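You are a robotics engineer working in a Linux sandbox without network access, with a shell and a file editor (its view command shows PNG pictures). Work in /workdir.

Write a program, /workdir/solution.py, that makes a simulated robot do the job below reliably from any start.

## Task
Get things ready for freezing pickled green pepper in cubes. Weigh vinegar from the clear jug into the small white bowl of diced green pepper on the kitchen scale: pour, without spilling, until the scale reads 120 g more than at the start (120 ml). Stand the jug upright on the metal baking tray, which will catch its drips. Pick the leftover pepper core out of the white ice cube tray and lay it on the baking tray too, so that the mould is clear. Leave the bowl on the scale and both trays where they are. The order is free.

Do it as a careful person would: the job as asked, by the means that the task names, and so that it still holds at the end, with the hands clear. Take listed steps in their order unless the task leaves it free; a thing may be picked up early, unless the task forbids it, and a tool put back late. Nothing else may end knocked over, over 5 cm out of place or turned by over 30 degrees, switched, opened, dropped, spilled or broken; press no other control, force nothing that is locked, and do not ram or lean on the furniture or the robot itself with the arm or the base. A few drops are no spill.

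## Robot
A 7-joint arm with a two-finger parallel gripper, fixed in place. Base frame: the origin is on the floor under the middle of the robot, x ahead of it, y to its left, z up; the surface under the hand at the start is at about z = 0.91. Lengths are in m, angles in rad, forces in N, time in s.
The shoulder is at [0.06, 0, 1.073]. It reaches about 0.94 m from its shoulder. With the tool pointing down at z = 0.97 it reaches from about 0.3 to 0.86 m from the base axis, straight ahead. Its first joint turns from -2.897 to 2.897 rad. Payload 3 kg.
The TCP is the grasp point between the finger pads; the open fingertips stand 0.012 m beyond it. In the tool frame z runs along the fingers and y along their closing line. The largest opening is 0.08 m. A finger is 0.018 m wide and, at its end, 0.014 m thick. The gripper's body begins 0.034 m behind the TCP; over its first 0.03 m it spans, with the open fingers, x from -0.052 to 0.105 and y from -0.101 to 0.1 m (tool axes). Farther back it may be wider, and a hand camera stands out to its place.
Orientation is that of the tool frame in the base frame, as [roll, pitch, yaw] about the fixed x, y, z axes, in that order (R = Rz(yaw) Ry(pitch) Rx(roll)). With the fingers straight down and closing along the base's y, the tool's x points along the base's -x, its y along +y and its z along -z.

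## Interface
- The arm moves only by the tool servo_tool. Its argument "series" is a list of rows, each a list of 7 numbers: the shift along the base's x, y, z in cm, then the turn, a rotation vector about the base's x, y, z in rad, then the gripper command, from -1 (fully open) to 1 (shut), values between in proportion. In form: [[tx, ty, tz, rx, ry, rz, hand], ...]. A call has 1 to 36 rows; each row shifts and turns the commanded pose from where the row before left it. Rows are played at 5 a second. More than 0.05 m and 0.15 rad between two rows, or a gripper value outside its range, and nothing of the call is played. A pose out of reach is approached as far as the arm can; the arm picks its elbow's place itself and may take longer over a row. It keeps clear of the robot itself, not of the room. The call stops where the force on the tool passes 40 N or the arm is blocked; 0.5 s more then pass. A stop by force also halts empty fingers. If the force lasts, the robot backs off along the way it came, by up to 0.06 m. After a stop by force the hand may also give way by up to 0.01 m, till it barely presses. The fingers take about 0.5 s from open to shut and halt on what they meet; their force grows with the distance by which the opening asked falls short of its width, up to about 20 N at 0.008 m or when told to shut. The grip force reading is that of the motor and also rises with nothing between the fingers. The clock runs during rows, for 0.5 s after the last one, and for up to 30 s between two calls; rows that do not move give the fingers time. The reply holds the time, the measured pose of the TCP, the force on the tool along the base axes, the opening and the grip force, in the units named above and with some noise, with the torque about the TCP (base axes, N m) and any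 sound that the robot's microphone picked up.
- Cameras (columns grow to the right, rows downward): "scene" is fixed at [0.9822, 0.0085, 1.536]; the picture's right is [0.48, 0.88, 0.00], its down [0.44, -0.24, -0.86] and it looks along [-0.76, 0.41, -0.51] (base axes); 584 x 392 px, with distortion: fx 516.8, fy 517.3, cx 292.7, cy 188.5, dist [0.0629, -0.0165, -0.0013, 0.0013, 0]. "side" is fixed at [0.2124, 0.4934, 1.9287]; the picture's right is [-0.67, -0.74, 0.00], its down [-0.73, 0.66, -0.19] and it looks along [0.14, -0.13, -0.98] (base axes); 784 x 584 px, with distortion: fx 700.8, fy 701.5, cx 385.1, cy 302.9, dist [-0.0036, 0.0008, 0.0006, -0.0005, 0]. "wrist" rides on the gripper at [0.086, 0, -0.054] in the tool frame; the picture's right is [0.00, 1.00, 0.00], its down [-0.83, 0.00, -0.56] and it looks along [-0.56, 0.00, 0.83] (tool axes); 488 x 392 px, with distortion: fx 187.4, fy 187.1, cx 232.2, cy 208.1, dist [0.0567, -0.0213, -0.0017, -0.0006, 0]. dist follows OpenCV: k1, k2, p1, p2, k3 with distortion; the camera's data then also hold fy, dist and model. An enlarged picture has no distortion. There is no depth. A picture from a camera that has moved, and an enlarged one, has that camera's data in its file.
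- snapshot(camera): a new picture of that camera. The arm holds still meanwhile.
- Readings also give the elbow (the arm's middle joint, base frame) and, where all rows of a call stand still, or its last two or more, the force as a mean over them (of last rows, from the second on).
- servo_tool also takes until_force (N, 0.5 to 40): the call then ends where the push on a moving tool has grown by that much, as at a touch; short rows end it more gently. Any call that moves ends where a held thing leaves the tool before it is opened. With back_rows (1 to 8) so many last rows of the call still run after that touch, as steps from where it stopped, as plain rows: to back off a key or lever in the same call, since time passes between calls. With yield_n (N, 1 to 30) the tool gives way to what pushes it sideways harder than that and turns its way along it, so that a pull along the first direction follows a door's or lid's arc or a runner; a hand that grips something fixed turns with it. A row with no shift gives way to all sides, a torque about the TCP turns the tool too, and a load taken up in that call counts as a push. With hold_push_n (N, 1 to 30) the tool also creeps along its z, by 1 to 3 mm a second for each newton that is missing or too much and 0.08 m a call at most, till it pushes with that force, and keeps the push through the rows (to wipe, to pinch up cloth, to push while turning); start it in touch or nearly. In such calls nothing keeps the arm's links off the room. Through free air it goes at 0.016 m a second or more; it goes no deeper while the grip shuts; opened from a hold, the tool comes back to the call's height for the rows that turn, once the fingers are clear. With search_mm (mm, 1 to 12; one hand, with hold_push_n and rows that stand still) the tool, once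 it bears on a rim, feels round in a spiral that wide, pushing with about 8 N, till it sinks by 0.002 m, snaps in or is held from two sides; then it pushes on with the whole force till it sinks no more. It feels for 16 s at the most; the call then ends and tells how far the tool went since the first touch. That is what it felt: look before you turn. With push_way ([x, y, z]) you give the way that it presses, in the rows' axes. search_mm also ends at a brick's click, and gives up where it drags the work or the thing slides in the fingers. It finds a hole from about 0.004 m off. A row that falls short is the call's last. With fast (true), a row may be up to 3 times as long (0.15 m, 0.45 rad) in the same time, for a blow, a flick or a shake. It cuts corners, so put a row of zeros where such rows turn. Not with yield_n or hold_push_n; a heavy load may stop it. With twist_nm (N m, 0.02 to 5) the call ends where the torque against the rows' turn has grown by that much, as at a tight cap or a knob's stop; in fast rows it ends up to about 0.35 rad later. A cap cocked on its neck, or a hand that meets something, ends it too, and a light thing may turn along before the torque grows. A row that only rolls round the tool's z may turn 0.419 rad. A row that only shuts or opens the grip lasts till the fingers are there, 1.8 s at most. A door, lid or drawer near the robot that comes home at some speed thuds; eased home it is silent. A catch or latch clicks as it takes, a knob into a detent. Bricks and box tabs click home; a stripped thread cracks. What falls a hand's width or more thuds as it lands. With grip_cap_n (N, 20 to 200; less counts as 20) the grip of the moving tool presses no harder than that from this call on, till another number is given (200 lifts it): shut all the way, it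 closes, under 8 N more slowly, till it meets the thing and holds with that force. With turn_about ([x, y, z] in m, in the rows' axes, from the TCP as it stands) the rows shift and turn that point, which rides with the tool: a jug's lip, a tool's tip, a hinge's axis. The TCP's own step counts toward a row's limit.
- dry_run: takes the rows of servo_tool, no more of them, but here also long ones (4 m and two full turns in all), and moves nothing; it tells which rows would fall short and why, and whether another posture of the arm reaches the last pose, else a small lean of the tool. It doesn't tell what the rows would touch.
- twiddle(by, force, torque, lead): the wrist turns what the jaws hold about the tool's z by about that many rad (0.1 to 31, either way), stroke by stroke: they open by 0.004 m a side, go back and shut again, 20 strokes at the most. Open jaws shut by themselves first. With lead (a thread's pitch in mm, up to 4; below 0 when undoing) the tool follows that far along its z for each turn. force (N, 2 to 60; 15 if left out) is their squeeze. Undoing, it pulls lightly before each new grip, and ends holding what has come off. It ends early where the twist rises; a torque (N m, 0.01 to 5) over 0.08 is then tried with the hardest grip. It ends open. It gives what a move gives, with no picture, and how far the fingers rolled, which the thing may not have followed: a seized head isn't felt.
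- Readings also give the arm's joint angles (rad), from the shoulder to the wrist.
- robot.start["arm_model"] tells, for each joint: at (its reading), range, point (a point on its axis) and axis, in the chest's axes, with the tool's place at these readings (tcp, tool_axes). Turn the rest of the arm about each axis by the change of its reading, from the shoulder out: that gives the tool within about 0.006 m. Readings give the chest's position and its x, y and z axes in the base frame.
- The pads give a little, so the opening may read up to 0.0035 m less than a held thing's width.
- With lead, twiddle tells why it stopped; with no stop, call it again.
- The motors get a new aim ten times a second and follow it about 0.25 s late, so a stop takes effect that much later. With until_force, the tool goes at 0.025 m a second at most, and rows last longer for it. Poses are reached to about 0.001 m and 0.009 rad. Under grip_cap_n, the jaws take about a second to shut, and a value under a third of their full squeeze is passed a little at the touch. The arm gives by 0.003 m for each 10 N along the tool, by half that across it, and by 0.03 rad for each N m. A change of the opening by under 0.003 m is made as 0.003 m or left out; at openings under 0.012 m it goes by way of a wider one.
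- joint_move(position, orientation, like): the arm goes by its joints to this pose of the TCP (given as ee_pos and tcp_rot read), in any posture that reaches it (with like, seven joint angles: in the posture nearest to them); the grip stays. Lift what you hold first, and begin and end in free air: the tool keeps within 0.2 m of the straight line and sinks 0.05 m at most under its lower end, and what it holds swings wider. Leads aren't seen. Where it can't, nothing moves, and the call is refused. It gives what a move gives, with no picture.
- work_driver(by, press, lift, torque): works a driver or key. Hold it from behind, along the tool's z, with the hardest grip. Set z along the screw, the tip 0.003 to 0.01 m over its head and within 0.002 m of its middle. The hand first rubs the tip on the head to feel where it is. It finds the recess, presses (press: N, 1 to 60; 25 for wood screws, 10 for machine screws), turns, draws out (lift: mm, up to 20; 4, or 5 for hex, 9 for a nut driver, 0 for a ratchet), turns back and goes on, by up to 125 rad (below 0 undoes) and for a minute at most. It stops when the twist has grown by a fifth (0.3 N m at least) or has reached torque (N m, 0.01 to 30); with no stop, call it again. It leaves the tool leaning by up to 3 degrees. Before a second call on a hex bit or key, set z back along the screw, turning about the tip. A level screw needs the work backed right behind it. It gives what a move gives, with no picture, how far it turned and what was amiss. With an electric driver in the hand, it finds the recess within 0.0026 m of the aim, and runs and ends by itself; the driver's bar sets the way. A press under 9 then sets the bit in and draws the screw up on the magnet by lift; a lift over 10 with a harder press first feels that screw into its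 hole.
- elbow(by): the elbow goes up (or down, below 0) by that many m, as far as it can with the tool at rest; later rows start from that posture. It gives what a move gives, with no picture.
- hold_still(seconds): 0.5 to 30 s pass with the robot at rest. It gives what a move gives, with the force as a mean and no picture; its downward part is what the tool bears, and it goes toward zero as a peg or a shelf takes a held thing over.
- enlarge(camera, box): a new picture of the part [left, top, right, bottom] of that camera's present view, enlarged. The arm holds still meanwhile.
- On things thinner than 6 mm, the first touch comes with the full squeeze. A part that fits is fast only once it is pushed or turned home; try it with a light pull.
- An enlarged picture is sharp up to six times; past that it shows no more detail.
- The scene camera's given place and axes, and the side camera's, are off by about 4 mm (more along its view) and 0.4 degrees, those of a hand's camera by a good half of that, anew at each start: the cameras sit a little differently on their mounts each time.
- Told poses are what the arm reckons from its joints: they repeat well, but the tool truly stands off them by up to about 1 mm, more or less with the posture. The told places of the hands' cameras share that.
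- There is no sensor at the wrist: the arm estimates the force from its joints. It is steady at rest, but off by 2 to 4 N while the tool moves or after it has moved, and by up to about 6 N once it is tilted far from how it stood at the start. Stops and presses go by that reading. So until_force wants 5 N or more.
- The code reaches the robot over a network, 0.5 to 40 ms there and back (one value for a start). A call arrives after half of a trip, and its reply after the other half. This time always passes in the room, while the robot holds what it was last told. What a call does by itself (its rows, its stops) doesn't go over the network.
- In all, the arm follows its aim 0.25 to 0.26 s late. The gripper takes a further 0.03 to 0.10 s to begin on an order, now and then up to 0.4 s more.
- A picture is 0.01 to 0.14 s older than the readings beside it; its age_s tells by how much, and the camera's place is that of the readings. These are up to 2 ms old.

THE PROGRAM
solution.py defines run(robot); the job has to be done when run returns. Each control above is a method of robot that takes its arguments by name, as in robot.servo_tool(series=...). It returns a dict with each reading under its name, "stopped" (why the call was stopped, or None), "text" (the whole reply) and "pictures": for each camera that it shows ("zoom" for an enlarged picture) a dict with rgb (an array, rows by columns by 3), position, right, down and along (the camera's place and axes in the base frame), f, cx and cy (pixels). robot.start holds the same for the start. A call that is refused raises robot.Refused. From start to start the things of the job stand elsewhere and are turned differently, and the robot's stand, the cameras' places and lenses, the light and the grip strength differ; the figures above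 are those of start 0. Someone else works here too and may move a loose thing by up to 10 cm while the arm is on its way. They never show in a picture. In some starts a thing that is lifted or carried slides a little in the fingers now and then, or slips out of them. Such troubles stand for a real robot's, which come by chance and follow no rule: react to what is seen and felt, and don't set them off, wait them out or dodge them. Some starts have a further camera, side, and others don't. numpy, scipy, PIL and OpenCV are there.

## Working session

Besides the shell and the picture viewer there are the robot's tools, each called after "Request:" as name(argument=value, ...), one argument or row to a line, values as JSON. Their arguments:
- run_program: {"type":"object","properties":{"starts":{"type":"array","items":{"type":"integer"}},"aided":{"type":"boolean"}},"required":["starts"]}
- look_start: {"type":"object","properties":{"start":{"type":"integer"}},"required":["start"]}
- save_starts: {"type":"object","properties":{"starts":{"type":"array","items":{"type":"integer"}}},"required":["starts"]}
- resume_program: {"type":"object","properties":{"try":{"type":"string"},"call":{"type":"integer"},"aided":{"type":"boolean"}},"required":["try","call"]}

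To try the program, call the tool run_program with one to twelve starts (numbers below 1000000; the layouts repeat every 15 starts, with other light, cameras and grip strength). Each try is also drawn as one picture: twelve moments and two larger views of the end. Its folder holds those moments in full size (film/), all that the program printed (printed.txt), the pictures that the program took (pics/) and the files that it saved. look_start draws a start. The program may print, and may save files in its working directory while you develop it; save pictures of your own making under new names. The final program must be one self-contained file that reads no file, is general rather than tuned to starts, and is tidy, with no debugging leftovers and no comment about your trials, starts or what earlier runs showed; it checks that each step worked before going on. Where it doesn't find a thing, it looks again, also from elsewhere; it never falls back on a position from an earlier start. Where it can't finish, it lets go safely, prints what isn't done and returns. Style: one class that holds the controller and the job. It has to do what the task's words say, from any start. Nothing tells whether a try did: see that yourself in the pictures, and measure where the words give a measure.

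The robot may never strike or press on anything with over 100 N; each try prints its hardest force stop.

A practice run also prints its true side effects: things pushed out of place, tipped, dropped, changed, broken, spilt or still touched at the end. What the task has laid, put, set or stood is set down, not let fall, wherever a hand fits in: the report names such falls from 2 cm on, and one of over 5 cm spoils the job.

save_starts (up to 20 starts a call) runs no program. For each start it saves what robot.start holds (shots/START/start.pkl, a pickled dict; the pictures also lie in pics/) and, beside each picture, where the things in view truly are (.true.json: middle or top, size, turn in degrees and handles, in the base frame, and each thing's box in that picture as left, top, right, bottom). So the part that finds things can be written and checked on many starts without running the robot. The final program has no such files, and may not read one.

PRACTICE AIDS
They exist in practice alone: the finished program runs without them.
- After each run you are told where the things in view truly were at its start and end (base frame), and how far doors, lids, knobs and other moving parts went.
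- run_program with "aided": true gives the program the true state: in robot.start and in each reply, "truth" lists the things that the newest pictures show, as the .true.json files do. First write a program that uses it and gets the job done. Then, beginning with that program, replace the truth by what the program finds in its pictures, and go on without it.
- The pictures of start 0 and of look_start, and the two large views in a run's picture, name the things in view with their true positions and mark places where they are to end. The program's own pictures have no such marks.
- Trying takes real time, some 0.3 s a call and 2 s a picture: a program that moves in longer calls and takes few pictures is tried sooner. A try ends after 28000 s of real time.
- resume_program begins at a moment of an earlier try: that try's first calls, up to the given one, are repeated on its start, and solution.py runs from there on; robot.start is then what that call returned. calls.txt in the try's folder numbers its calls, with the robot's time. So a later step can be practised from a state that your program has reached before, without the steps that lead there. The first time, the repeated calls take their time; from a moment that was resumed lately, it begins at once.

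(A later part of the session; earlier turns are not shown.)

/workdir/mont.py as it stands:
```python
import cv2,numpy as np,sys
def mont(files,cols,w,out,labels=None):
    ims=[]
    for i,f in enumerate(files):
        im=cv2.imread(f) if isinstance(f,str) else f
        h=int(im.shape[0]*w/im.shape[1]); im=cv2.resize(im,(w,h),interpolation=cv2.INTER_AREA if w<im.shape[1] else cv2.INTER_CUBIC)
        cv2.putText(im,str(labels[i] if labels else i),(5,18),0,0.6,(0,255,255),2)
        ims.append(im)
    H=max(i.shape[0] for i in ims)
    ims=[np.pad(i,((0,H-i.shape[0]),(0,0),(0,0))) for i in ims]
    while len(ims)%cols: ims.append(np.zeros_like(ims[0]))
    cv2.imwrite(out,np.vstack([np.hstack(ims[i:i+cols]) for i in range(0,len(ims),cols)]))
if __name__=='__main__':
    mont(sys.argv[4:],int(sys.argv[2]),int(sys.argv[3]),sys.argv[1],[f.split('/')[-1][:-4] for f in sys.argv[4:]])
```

View /workdir/v/scene.png

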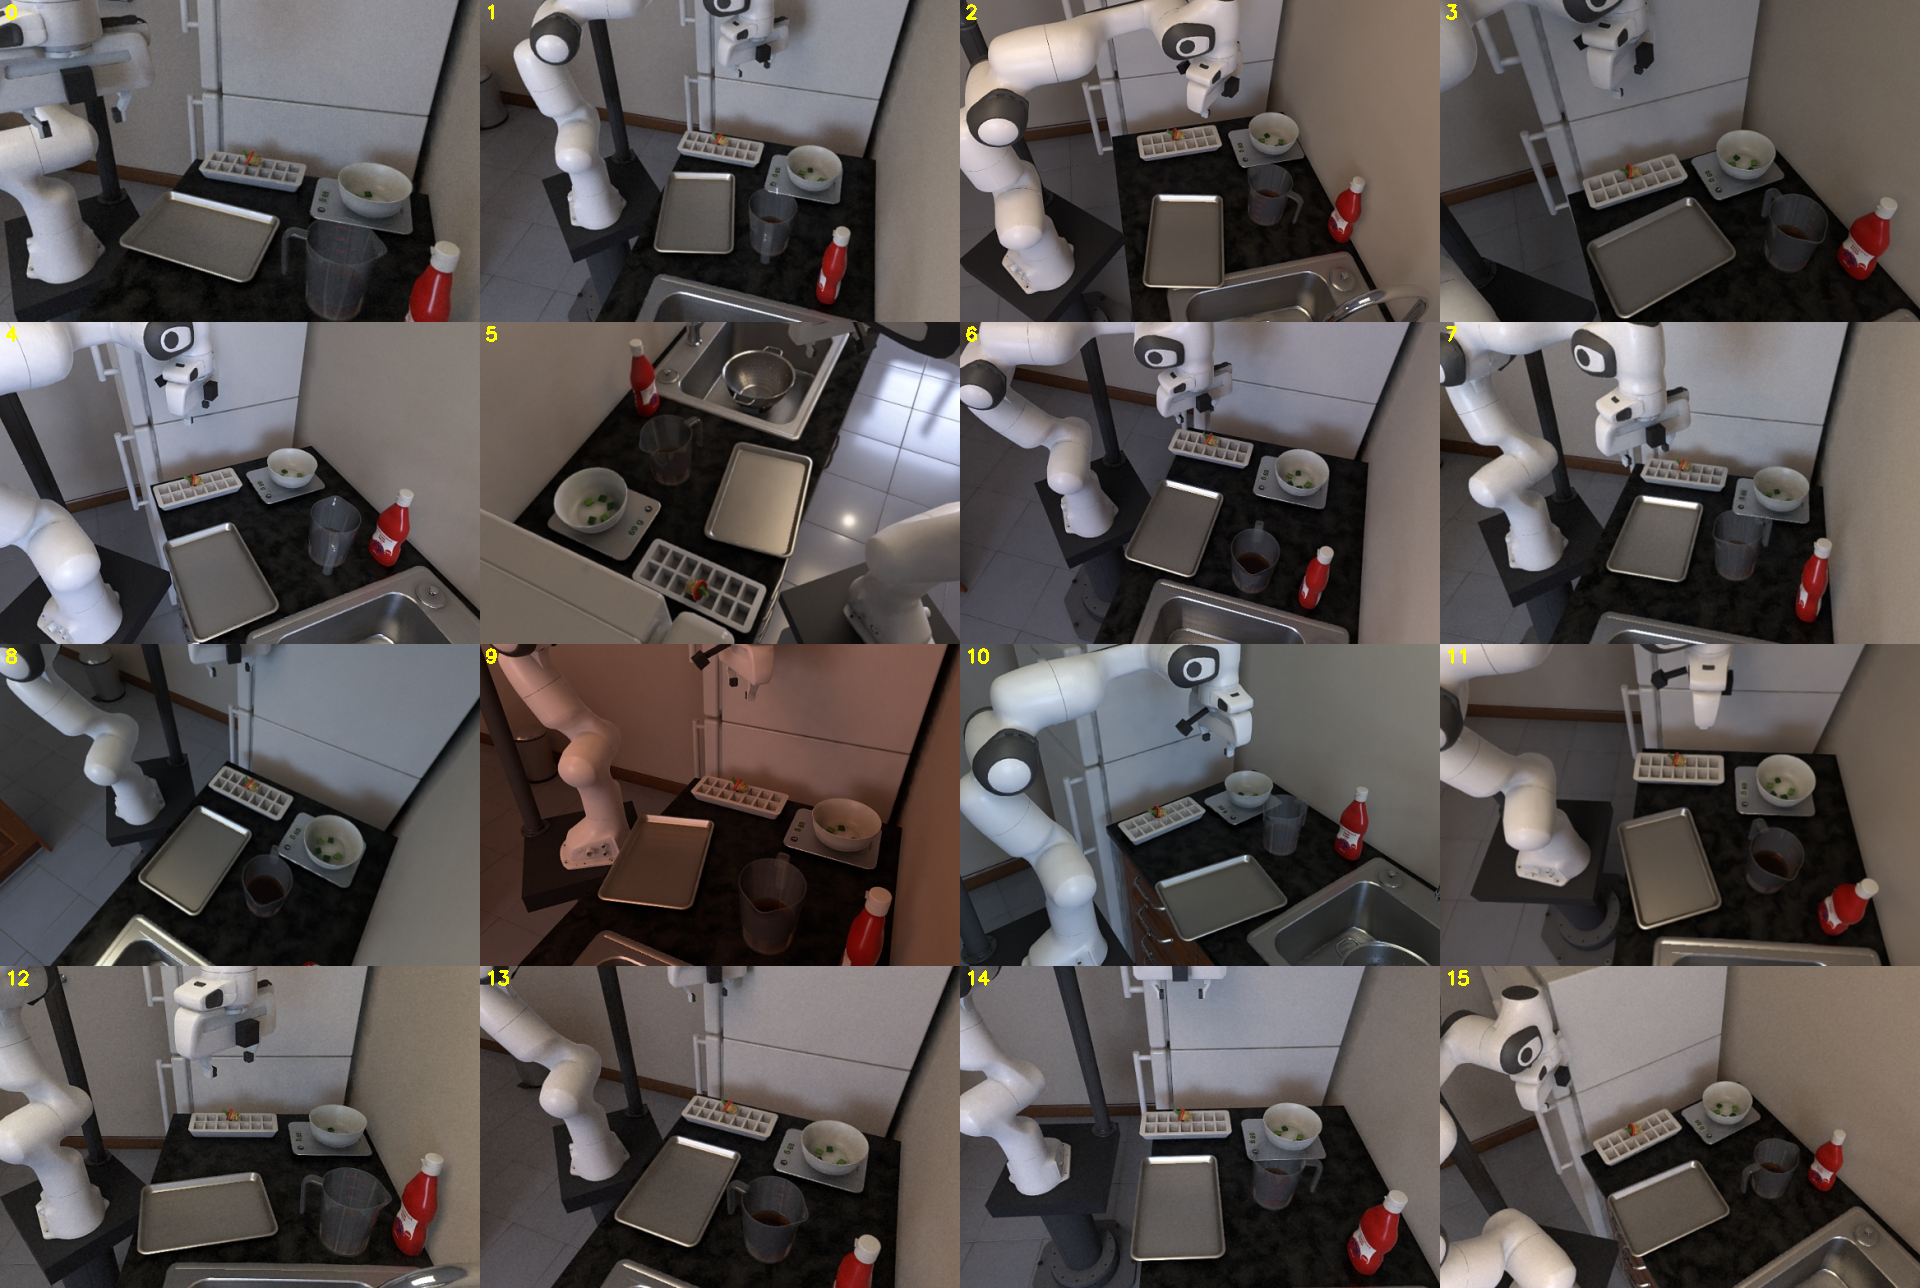

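View /workdir/v/side.png

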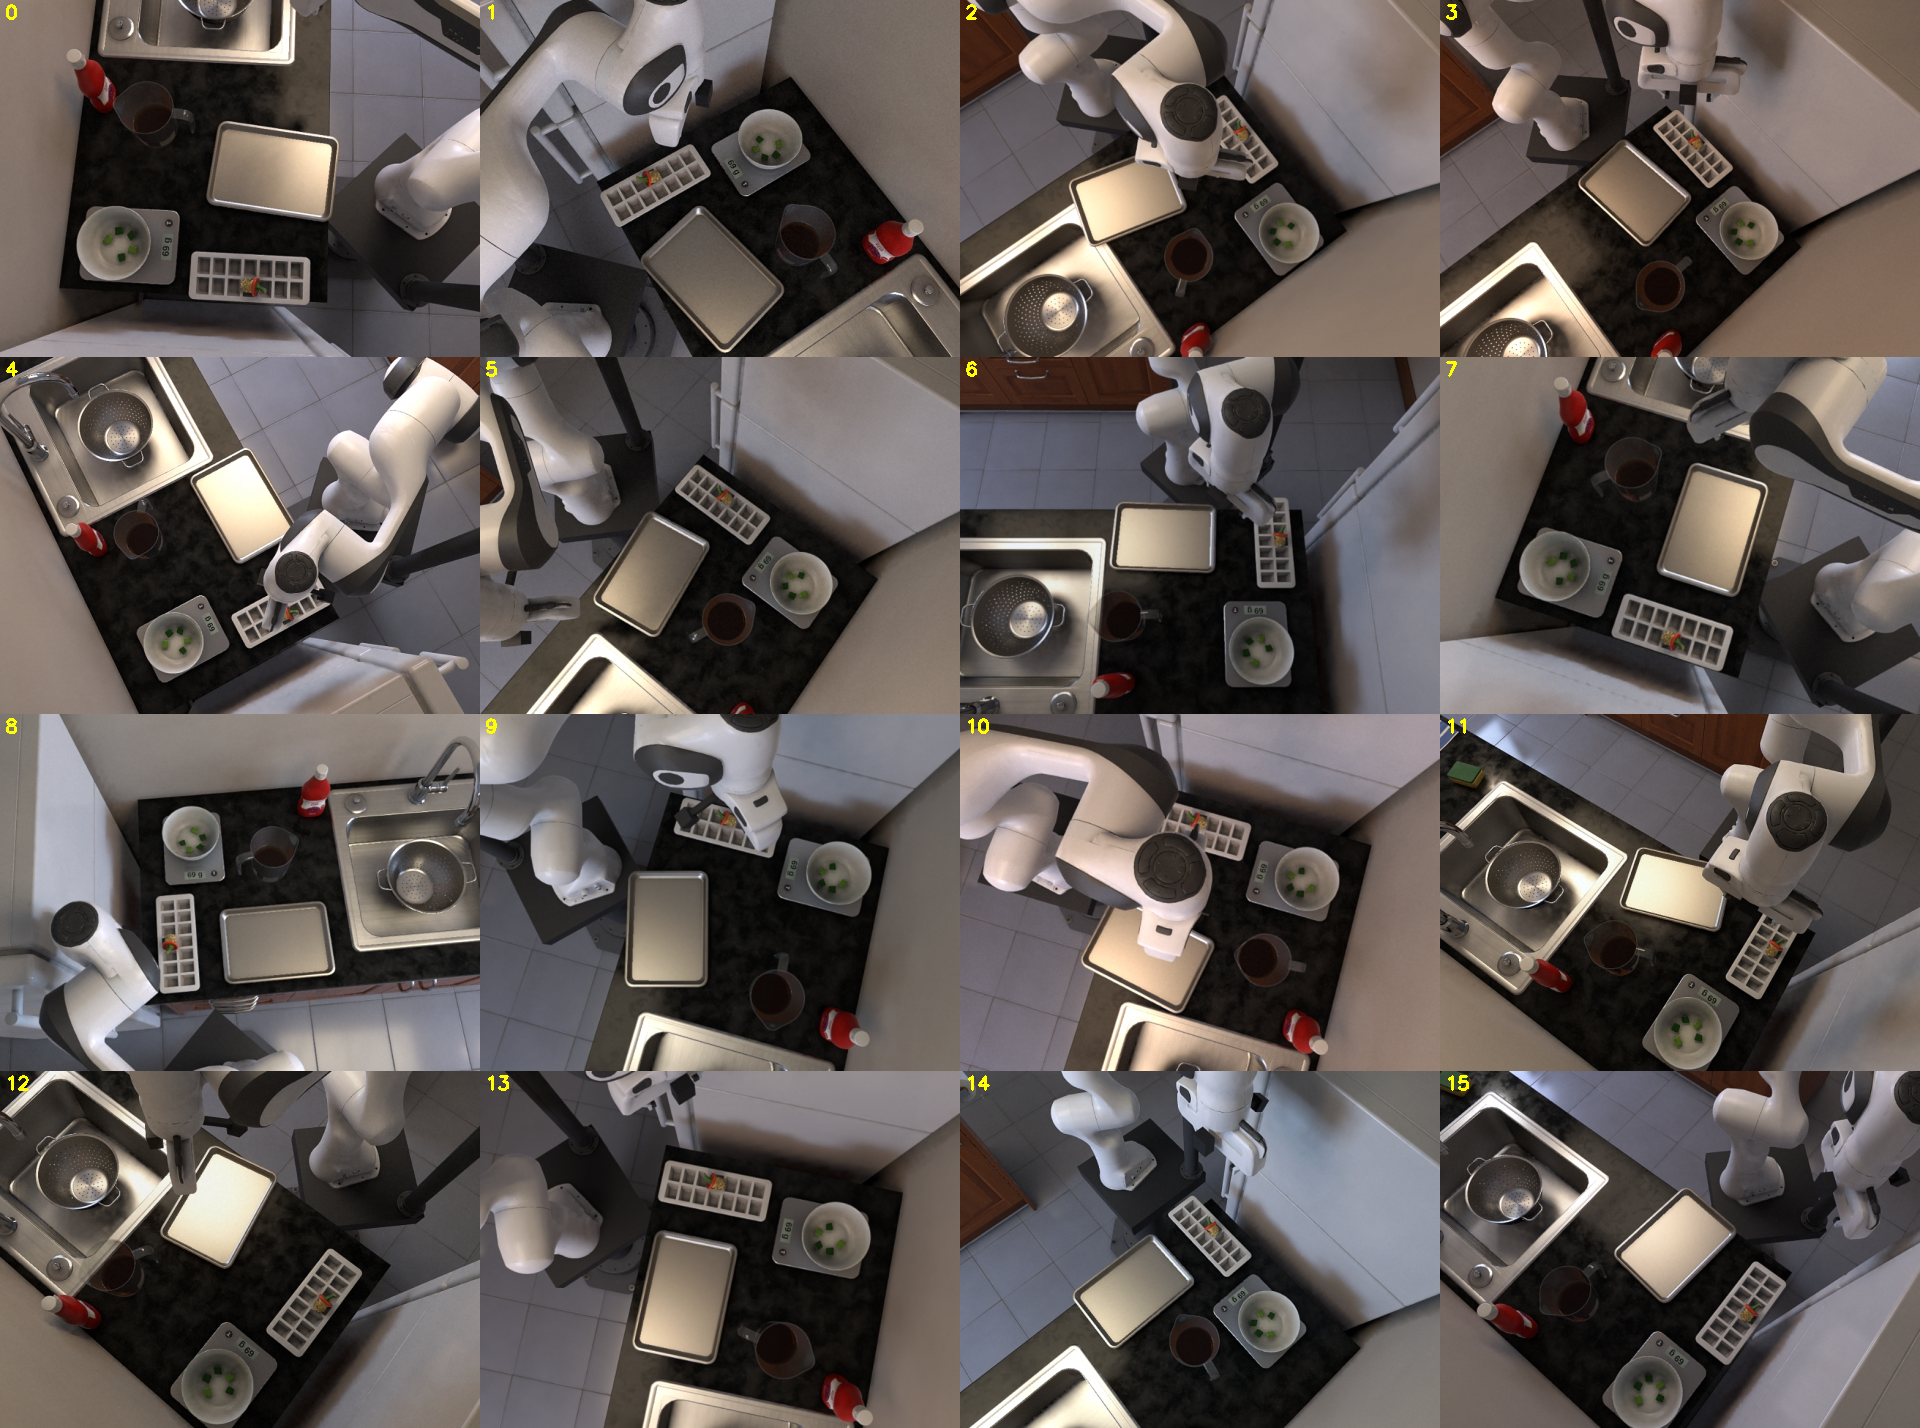

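View /workdir/v/wrist.png

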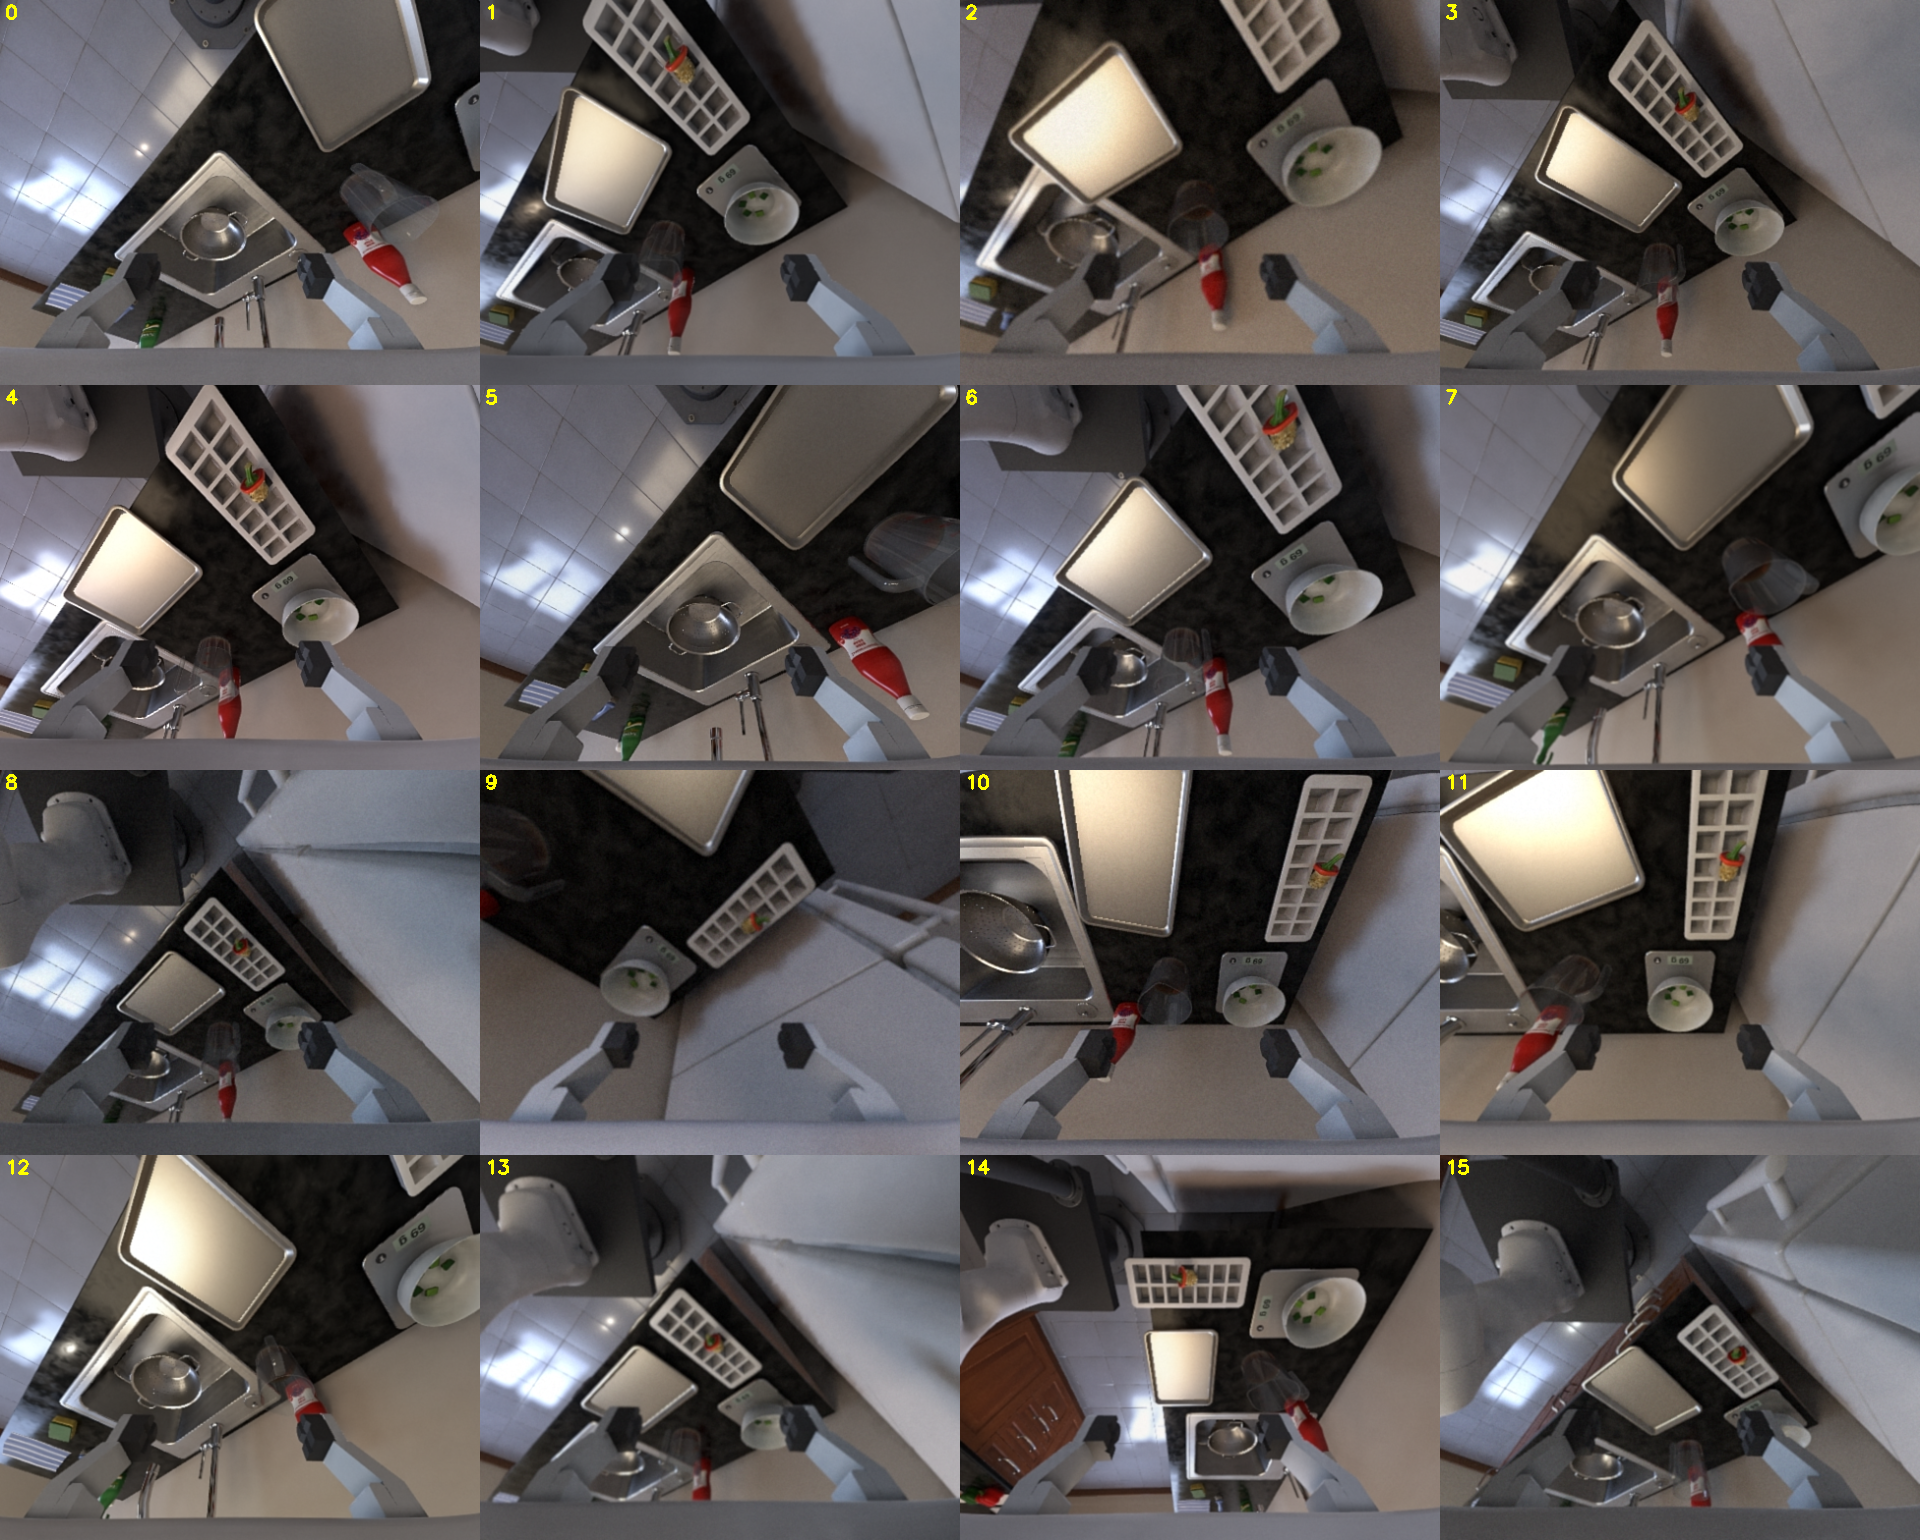

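```bash
cd /workdir; cat > ov2.py <<'E'
import pickle,json,numpy as np
for s in range(20):
    d=pickle.load(open(f'shots/{s}/start.pkl','rb'))
    th={}
    for c in d['pictures']:
        for t in json.load(open(f'shots/{s}/pics/000_{c}.true.json'))['things']: th[t['name']]=t
    b=th['small white bowl']; a=np.radians(b['yaw']-90); R=np.array([[np.cos(a),np.sin(a)],[-np.sin(a),np.cos(a)]]); o=np.array(b['centre'][:2])
    f=lambda p:np.round(R@(np.array(p[:2])-o),3).tolist()
    w=lambda y:int((y-np.degrees(a)+180)%360-180)
    j=th['measuring jug'];t=th['baking tray']
    print(s,'rot',int(np.degrees(a)),'sh',f([0.06,0]),'jug',f(j['centre']),w(j['yaw']),'tray',f(t['centre']),w(t['yaw']),'scene',f(d['pictures']['scene']['position']),round(d['pictures']['scene']['position'][2],2),'side',f(d['pictures']['side']['position']),'tcp',f(d['ee_pos']))
    if s in(1,8,18):
        for n,t in th.items(): print('      ',n,f(t.get('centre',t.get('top'))),[f(h) for h in t.get('handles',[])],f(t['pivot']) if 'pivot' in t else '')
E
python3 ov2.py
cat > solution.py <<'E'
import numpy as np, pickle
def proj(p,X):
    d=np.array(X)-p['position']
    return p['cx']+p['f']*d@p['right']/(d@p['along']), p['cy']+p['f']*d@p['down']/(d@p['along'])
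def run(robot):
    T={t['name']:t for t in robot.start['truth']}
    print(robot.start['truth'])
    print([m for m in dir(robot) if not m.startswith('_')])
    out=[]
    for cam in ['scene','side']:
        p=robot.start['pictures'][cam]
        for n,r in [('measuring jug',0.12),('small white bowl',0.17),('red pepper core',0.06)]:
            X=T[n]['centre']; u,v=proj(p,X); s=p['f']*r/np.linalg.norm(np.array(X)-p['position'])
            H,W=p['rgb'].shape[:2]
            box=[int(max(0,u-s)),int(max(0,v-s)),int(min(W,u+s)),int(min(H,v+s))]
            z=robot.enlarge(camera=cam,box=box)
            print(cam,n,box,z['text'],{k:(v if k!='rgb' else v.shape) for k,v in z['pictures']['zoom'].items()})
            out.append((cam,n,z['pictures']['zoom']))
    pickle.dump(out,open('zooms.pkl','wb'))
E
```

```text
0 rot 45 sh [-0.718, -0.206] jug [-0.07, -0.288] 175 tray [-0.346, -0.195] -6 scene [-0.06, -0.852] 1.54 side [-0.261, 0.035] tcp [-0.408, -0.426]
1 rot 45 sh [-0.663, -0.153] jug [-0.081, -0.266] -88 tray [-0.297, -0.205] -77 scene [-0.015, -1.007] 1.88 side [-0.359, -0.332] tcp [-0.203, 0.039]
       measuring jug [-0.081, -0.266] [[-0.078, -0.346]] 
       small white bowl [0.0, 0.0] [] 
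       tray [-0.297, -0.205] [] 
       red pepper core [-0.309, 0.078] [] 
       ice cube tray [-0.3, 0.059] [] 
       kitchen scale tare button [-0.106, -0.055] [[-0.106, -0.055]] 
       green pepper chunk [0.03, -0.009] [] 
       kitchen scale [-0.02, -0.0] [] 
       baking tray [-0.297, -0.205] [] 
2 rot 45 sh [-0.754, -0.202] jug [-0.093, -0.263] -49 tray [-0.349, -0.298] -104 scene [-0.461, -0.965] 1.98 side [-0.099, -0.232] tcp [-0.237, -0.144]
3 rot 45 sh [-0.718, -0.207] jug [-0.043, -0.261] 92 tray [-0.313, -0.163] 8 scene [-0.47, -0.639] 1.71 side [-0.013, -0.255] tcp [-0.297, 0.024]
4 rot 45 sh [-0.674, -0.152] jug [-0.059, -0.309] -126 tray [-0.351, -0.258] -89 scene [-0.502, -0.771] 1.67 side [-0.172, 0.042] tcp [-0.296, 0.008]
5 rot 45 sh [-0.684, -0.152] jug [-0.099, -0.204] -115 tray [-0.334, -0.21] 99 scene [-0.478, 0.326] 1.77 side [-0.095, -0.239] tcp [-0.382, -0.417]
6 rot 45 sh [-0.646, -0.202] jug [-0.078, -0.335] 93 tray [-0.319, -0.254] 88 scene [-0.049, -0.93] 2.01 side [0.019, -0.165] tcp [-0.303, -0.095]
7 rot 45 sh [-0.718, -0.196] jug [-0.09, -0.257] 42 tray [-0.32, -0.209] 90 scene [-0.077, -1.049] 1.82 side [-0.294, 0.023] tcp [-0.304, -0.319]Traceback (most recent call last):
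  File "/workdir/ov2.py", line 10, in <module>
    j=th['measuring jug'];t=th['baking tray']
                            ~~^^^^^^^^^^^^^^^
KeyError: 'baking tray'
```

Request:
run_program(
  starts=[12],
  aided=true,
)

```text
start 12: the program ran to its end; ended at 0 s after 6 calls; force stops 0; side effects: none; picture: runs/002_start12/film.png
truly, at the start (base frame, m): measuring jug middle [0.677, 0.342, 0.982], turned -161.0 degrees; small white bowl middle [0.477, 0.633, 0.961], turned 135.0 degrees; tray top [0.431, 0.18, 0.914], turned -124.0 degrees; red pepper core middle [0.203, 0.47, 0.958], turned -140.0 degrees; baking tray middle [0.431, 0.18, 0.919], turned -124.0 degrees; dish soap flip lid middle [0.788, 0.435, 1.129], turned to -0.0 degrees (shut 0.0, open 150.0)
truly, at the end (base frame, m): measuring jug middle [0.677, 0.342, 0.982], turned -161.0 degrees; small white bowl middle [0.477, 0.633, 0.961], turned 135.0 degrees; tray top [0.431, 0.18, 0.914], turned -124.0 degrees; red pepper core middle [0.203, 0.47, 0.958], turned -140.0 degrees; baking tray middle [0.431, 0.18, 0.919], turned -124.0 degrees; dish soap flip lid middle [0.788, 0.435, 1.129], turned to -0.0 degrees (shut 0.0, open 150.0)
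truly, parts that move: dish soap flip lid turns from 0 (shut) to 150 (open) degrees: -0 at the start, -0 to -0 on the way, -0 at the end
 'tilt': 21, 'foot_top_z': [0.931, 0.985]}, {'name': 'baking tray', 'centre': [0.431, 0.18, 0.919], 'size': [0.3, 0.21, 0.018], 'yaw': -124.0, 'tilt': 0, 'foot_top_z': [0.91, 0.928]}, {'name': 'dish soap flip lid', 'centre': [0.788, 0.435, 1.129], 'handles': [[0.776, 0.422, 1.124]], 'moves': 'turns', 'axis': [-0.71, 0.71, 0.0], 'pivot': [0.799, 0.446, 1.124], 'now': -0.0, 'shut_open': [0.0, 150.0]}]
['Refused', 'start']
scene measuring jug [342, 230, 472, 359] 3.06 times; it has an f, cx and cy of its own {'position': array([ 0.941 , -0.1939,  1.5614]), 'right': array([0.6963, 0.7177, 0.    ]), 'down': array([ 0.3857, -0.3742, -0.8433]), 'along': array([-0.6053,  0.5873, -0.5374]), 'f': 1375.0, 'cx': -54.1, 'cy': -126.0, 'age_s': 0.084, 'rgb': (391, 584, 3)}
scene small white bowl [336, 127, 472, 263] 2.89 times; it has an f, cx and cy of its own {'position': array([ 0.941 , -0.1939,  1.5614]), 'right': array([0.6963, 0.7177, 0.    ]), 'down': array([ 0.3857, -0.3742, -0.8433]), 'along': array([-0.6053,  0.5873, -0.5374]), 'f': 1296.9, 'cx': -26.6, 'cy': 176.8, 'age_s': 0.104, 'rgb': (391, 584, 3)}
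scene red pepper core [255, 155, 301, 202] 8.34 times; it has an f, cx and cy of its own {'position': array([ 0.941 , -0.1939,  1.5614]), 'right': array([0.6963, 0.7177, 0.    ]), 'down': array([ 0.3857, -0.3742, -0.8433]), 'along': array([-0.6053,  0.5873, -0.5374]), 'f': 3746.7, 'cx': 414.5, 'cy': 278.8, 'age_s': 0.047, 'rgb': (391, 584, 3)}
side measuring jug [120, 244, 277, 401] 3.73 times; it has an f, cx and cy of its own {'position': array([0.4291, 0.5896, 1.949 ]), 'right': array([-0.9939,  0.1101,  0.    ]), 'down': array([ 0.1066,  0.9625, -0.2496]), 'along': array([-0.0275, -0.2481, -0.9684]), 'f': 2512.5, 'cx': 1087.5, 'cy': 219.6, 'age_s': 0.072, 'rgb': (585, 784, 3)}
side small white bowl [238, 396, 470, 584] 3.11 times; it has an f, cx and cy of its own {'position': array([0.4291, 0.5896, 1.949 ]), 'right': array([-0.9939,  0.1101,  0.    ]), 'down': array([ 0.1066,  0.9625, -0.2496]), 'along': array([-0.0275, -0.2481, -0.9684]), 'f': 2098.2, 'cx': 488.6, 'cy': -289.4, 'age_s': 0.092, 'rgb': (585, 784, 3)}
side red pepper core [488, 336, 567, 415] 7.41 times; it has an f, cx and cy of its own {'position': array([0.4291, 0.5896, 1.949 ]), 'right': array([-0.9939,  0.1101,  0.    ]), 'down': array([ 0.1066,  0.9625, -0.2496]), 'along': array([-0.0275, -0.2481, -0.9684]), 'f': 4993.0, 'cx': -663.3, 'cy': -245.0, 'age_s': 0.112, 'rgb': (585, 784, 3)}
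```

```bash
cd /workdir; sed -i "s/t=th\['baking tray'\]/t=th.get('baking tray',{'centre':[0,0,0],'yaw':0})/" ov2.py; python3 ov2.py | tail -n +18; ls -R runs | head -40; python3 mont.py v/a.png 3 640 runs/002_start12/pics/*zoom*.png
```

```text
8 rot 45 sh [-0.692, -0.103] jug [-0.095, -0.203] 103 tray [-0.735, -0.06] -45 scene [0.014, -0.509] 1.79 side [-0.604, -0.076] tcp [-0.41, 0.134]
       measuring jug [-0.095, -0.203] [[-0.115, -0.124]] 
       small white bowl [0.0, 0.0] [] 
       tray [-0.32, -0.211] [] 
       red pepper core [-0.309, 0.078] [] 
       freezer door [-0.436, 0.518] [[-0.515, 0.29]] [-0.445, 0.783]
       ice cube tray [-0.3, 0.059] [] 
9 rot -45 sh [-0.668, -0.098] jug [-0.087, -0.315] 92 tray [-0.381, -0.237] 105 scene [0.016, -0.801] 1.57 side [-0.233, -0.307] tcp [-0.273, -0.024]
10 rot 0 sh [-0.672, -0.11] jug [-0.044, -0.222] 5 tray [-0.334, -0.289] -10 scene [-0.847, -0.933] 1.79 side [-0.222, -0.236] tcp [-0.266, -0.17]
11 rot 0 sh [-0.643, -0.16] jug [-0.069, -0.244] 110 tray [-0.319, -0.242] 109 scene [-0.265, -0.618] 1.8 side [0.03, -0.01] tcp [-0.242, -0.026]
12 rot 45 sh [-0.742, -0.153] jug [-0.064, -0.347] 154 tray [-0.353, -0.288] -169 scene [-0.257, -0.913] 1.56 side [-0.065, 0.003] tcp [-0.288, -0.296]
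13 rot 45 sh [-0.685, -0.103] jug [-0.097, -0.272] 167 tray [-0.728, -0.06] -45 scene [-0.009, -0.711] 1.62 side [-0.25, -0.179] tcp [-0.394, 0.15]
14 rot 90 sh [-0.778, 0.03] jug [-0.068, -0.188] -10 tray [-0.778, 0.09] -90 scene [-0.289, -0.741] 1.67 side [0.002, -0.255] tcp [-0.301, 0.067]
15 rot 45 sh [-0.718, -0.206] jug [-0.07, -0.288] 175 tray [-0.76, -0.163] -45 scene [-0.66, -0.747] 2.03 side [-0.056, 0.044] tcp [-0.514, 0.066]
16 rot 45 sh [-0.663, -0.153] jug [-0.081, -0.266] -87 tray [-0.297, -0.205] -77 scene [-0.515, -0.728] 1.62 side [-0.354, -0.161] tcp [-0.175, -0.132]
17 rot 45 sh [-0.754, -0.202] jug [-0.093, -0.263] -49 tray [-0.349, -0.298] -104 scene [-0.32, 0.323] 1.79 side [-0.205, -0.233] tcp [-0.245, -0.179]
18 rot 45 sh [-0.718, -0.207] jug [-0.043, -0.261] 92 tray [-0.313, -0.163] 8 scene [-0.805, 0.324] 2.04 side [-0.26, 0.004] tcp [-0.287, -0.27]
       measuring jug [-0.043, -0.261] [[-0.046, -0.18]] 
       small white bowl [0.0, 0.0] [] 
       tray [-0.313, -0.163] [] 
       red pepper core [-0.309, 0.078] [] 
       baking tray [-0.313, -0.163] [] 
       dish soap flip lid [0.08, -0.36] [[0.062, -0.359]] [0.095, -0.36]
       kitchen scale tare button [-0.106, -0.055] [[-0.106, -0.055]] 
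       dish soap [0.08, -0.36] [] 
19 rot 45 sh [-0.674, -0.152] jug [-0.059, -0.309] -126 tray [-0.351, -0.258] -89 scene [-0.072, -0.836] 1.61 side [-0.227, 0.127] tcp [-0.227, -0.229]
runs:
002_start12

runs/002_start12:
calls.txt
film
film.png
pics
printed.txt
solution.py
zooms.pkl

runs/002_start12/film:
00_0s.png
01_0s.png
02_0s.png
03_0s.png
04_0s.png
05_0s.png
06_0s.png
07_0s.png
08_0s.png
09_0s.png
10_0s.png
11_0s.png

runs/002_start12/pics:
000_scene.json
000_scene.png
000_side.json
000_side.png
000_wrist.json
000_wrist.png
001_zoom.json
001_zoom.png
002_zoom.json
002_zoom.png
003_zoom.json
003_zoom.png
004_zoom.json
```

View /workdir/v/a.png

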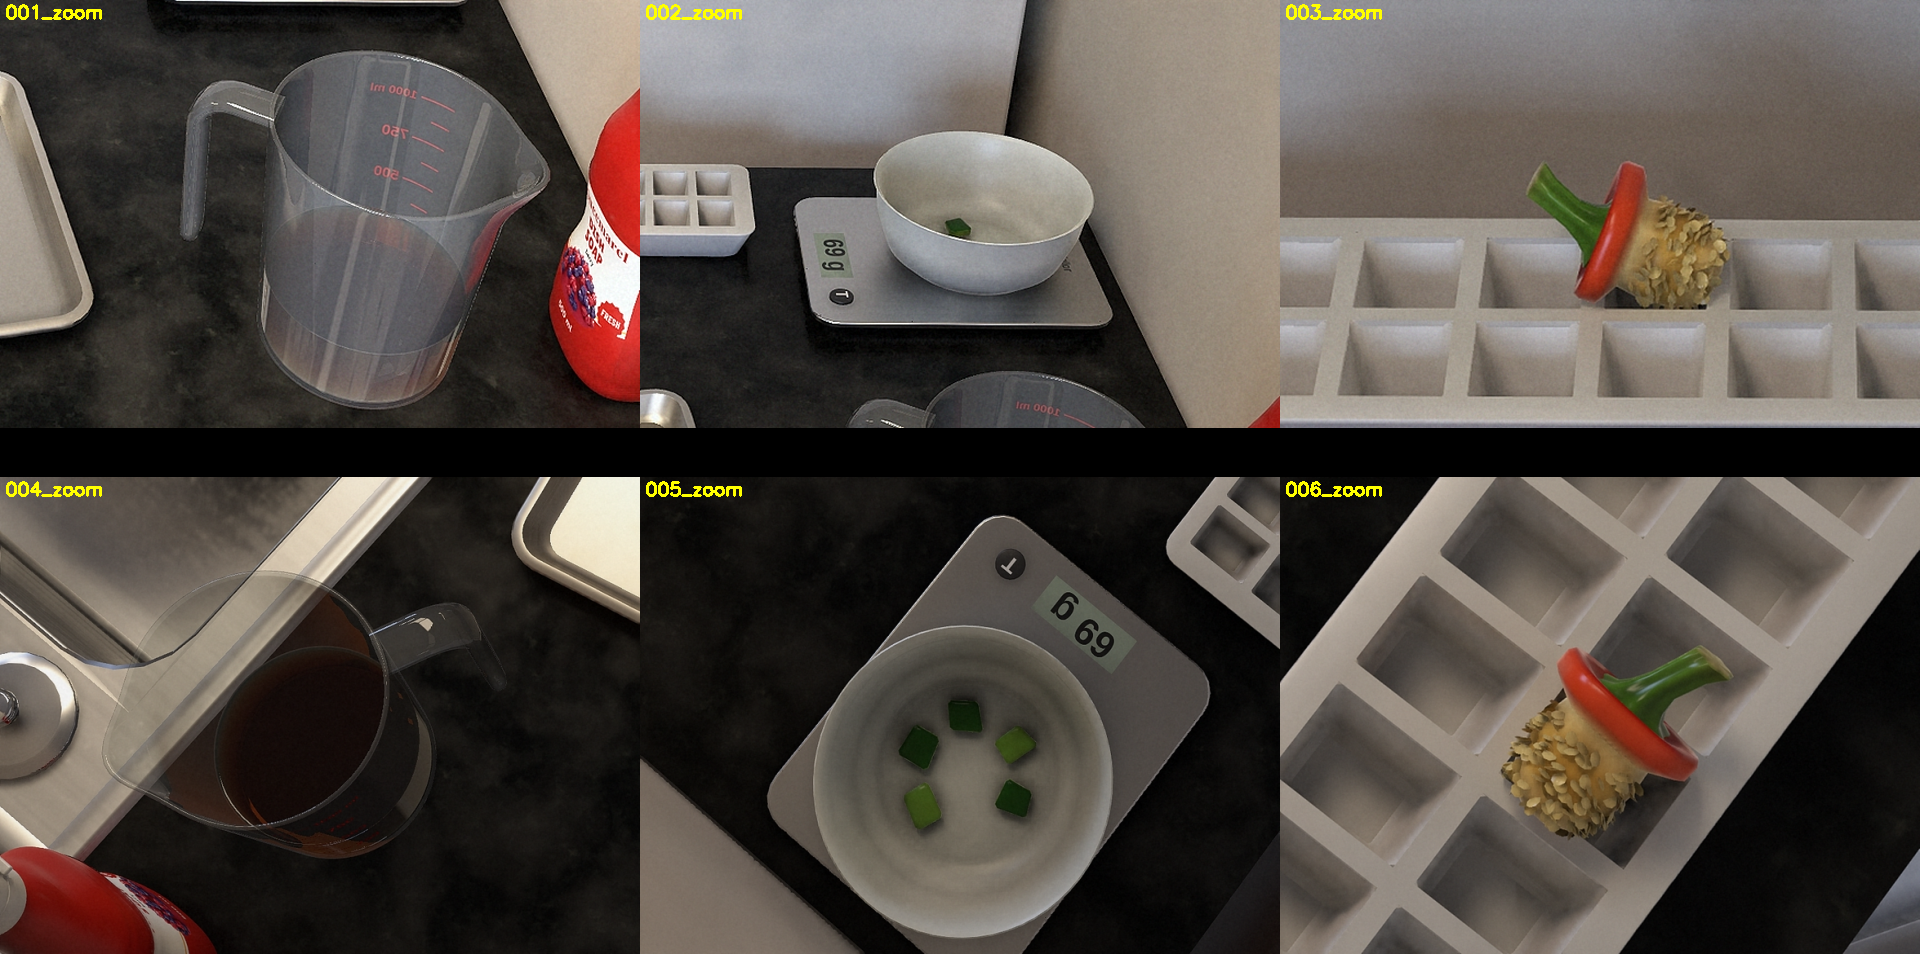

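```bash
cd /workdir; cat > dev.py <<'E'
import pickle,json,numpy as np,cv2,glob,os
from mont import mont
def project(p,X):
    d=np.asarray(X,float)-p['position']
    z=d@p['along']; z=np.where(z>1e-3,z,1e-3); x=d@p['right']/z; y=d@p['down']/z
    if 'dist' in p:
        k1,k2,p1,p2,k3=p['dist']; r=np.minimum(x*x+y*y,2.8); g=1+k1*r+k2*r*r+k3*r**3
        x,y=x*g+2*p1*x*y+p2*(r+2*x*x),y*g+p1*(r+2*y*y)+2*p2*x*y
    return np.stack([p['cx']+p['f']*x,p['cy']+p.get('fy',p['f'])*y],-1)
def loadpic(f):
    f=f[:-4] if f.endswith('.png') else f
    p=json.load(open(f+'.json')); p={k:(np.array(v) if isinstance(v,list) else v) for k,v in p.items()}
    p['rgb']=cv2.imread(f+'.png')[...,::-1].copy(); return p
def start(s):
    d=pickle.load(open(f'shots/{s}/start.pkl','rb')); th={}
    for c in d['pictures']:
        for t in json.load(open(f'shots/{s}/pics/000_{c}.true.json'))['things']: th[t['name']]=t
    return d,th
def room(th):
    b=th['small white bowl']; a=np.radians(b['yaw']-90)
    return np.array([*b['centre'][:2],0]),np.array([[np.cos(a),-np.sin(a),0],[np.sin(a),np.cos(a),0],[0,0,1]])
def rect(p,o,R,ur,vr,z,res):
    u,v=np.meshgrid(np.arange(ur[0],ur[1],res),np.arange(vr[1],vr[0],-res))
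    X=np.stack([u,v,np.full_like(u,z)],-1)@R.T+o
    q=project(p,X).astype(np.float32)
    return cv2.remap(p['rgb'],q[...,0],q[...,1],cv2.INTER_LINEAR)
def gam(im,g=0.6): return (255*(im/255.)**g).astype(np.uint8)
E
python3 -c "
from dev import *
ims=[]
for s,c in [(3,'side'),(13,'side'),(4,'side'),(8,'side')]:
    d,th=start(s);o,R=room(th)
    im=gam(rect(d['pictures'][c],o,R,(-0.8,0.3),(-0.8,0.4),0.91,0.00125))[...,::-1].copy()
    for k in range(-8,5):
        x=int((k/10+0.8)/0.00125); y=int((0.4-k/10)/0.00125)
        cv2.line(im,(x,0),(x,2000),(0,200,0),1);cv2.line(im,(0,y),(2000,y),(0,200,0),1);cv2.putText(im,str(k/10),(x,40),0,0.5,(0,255,255));cv2.putText(im,str(k/10),(0,y),0,0.5,(0,255,255))
    ims.append(im)
mont(ims[:2],2,880,'v/a.png')
"
```

```text
(no output)
```

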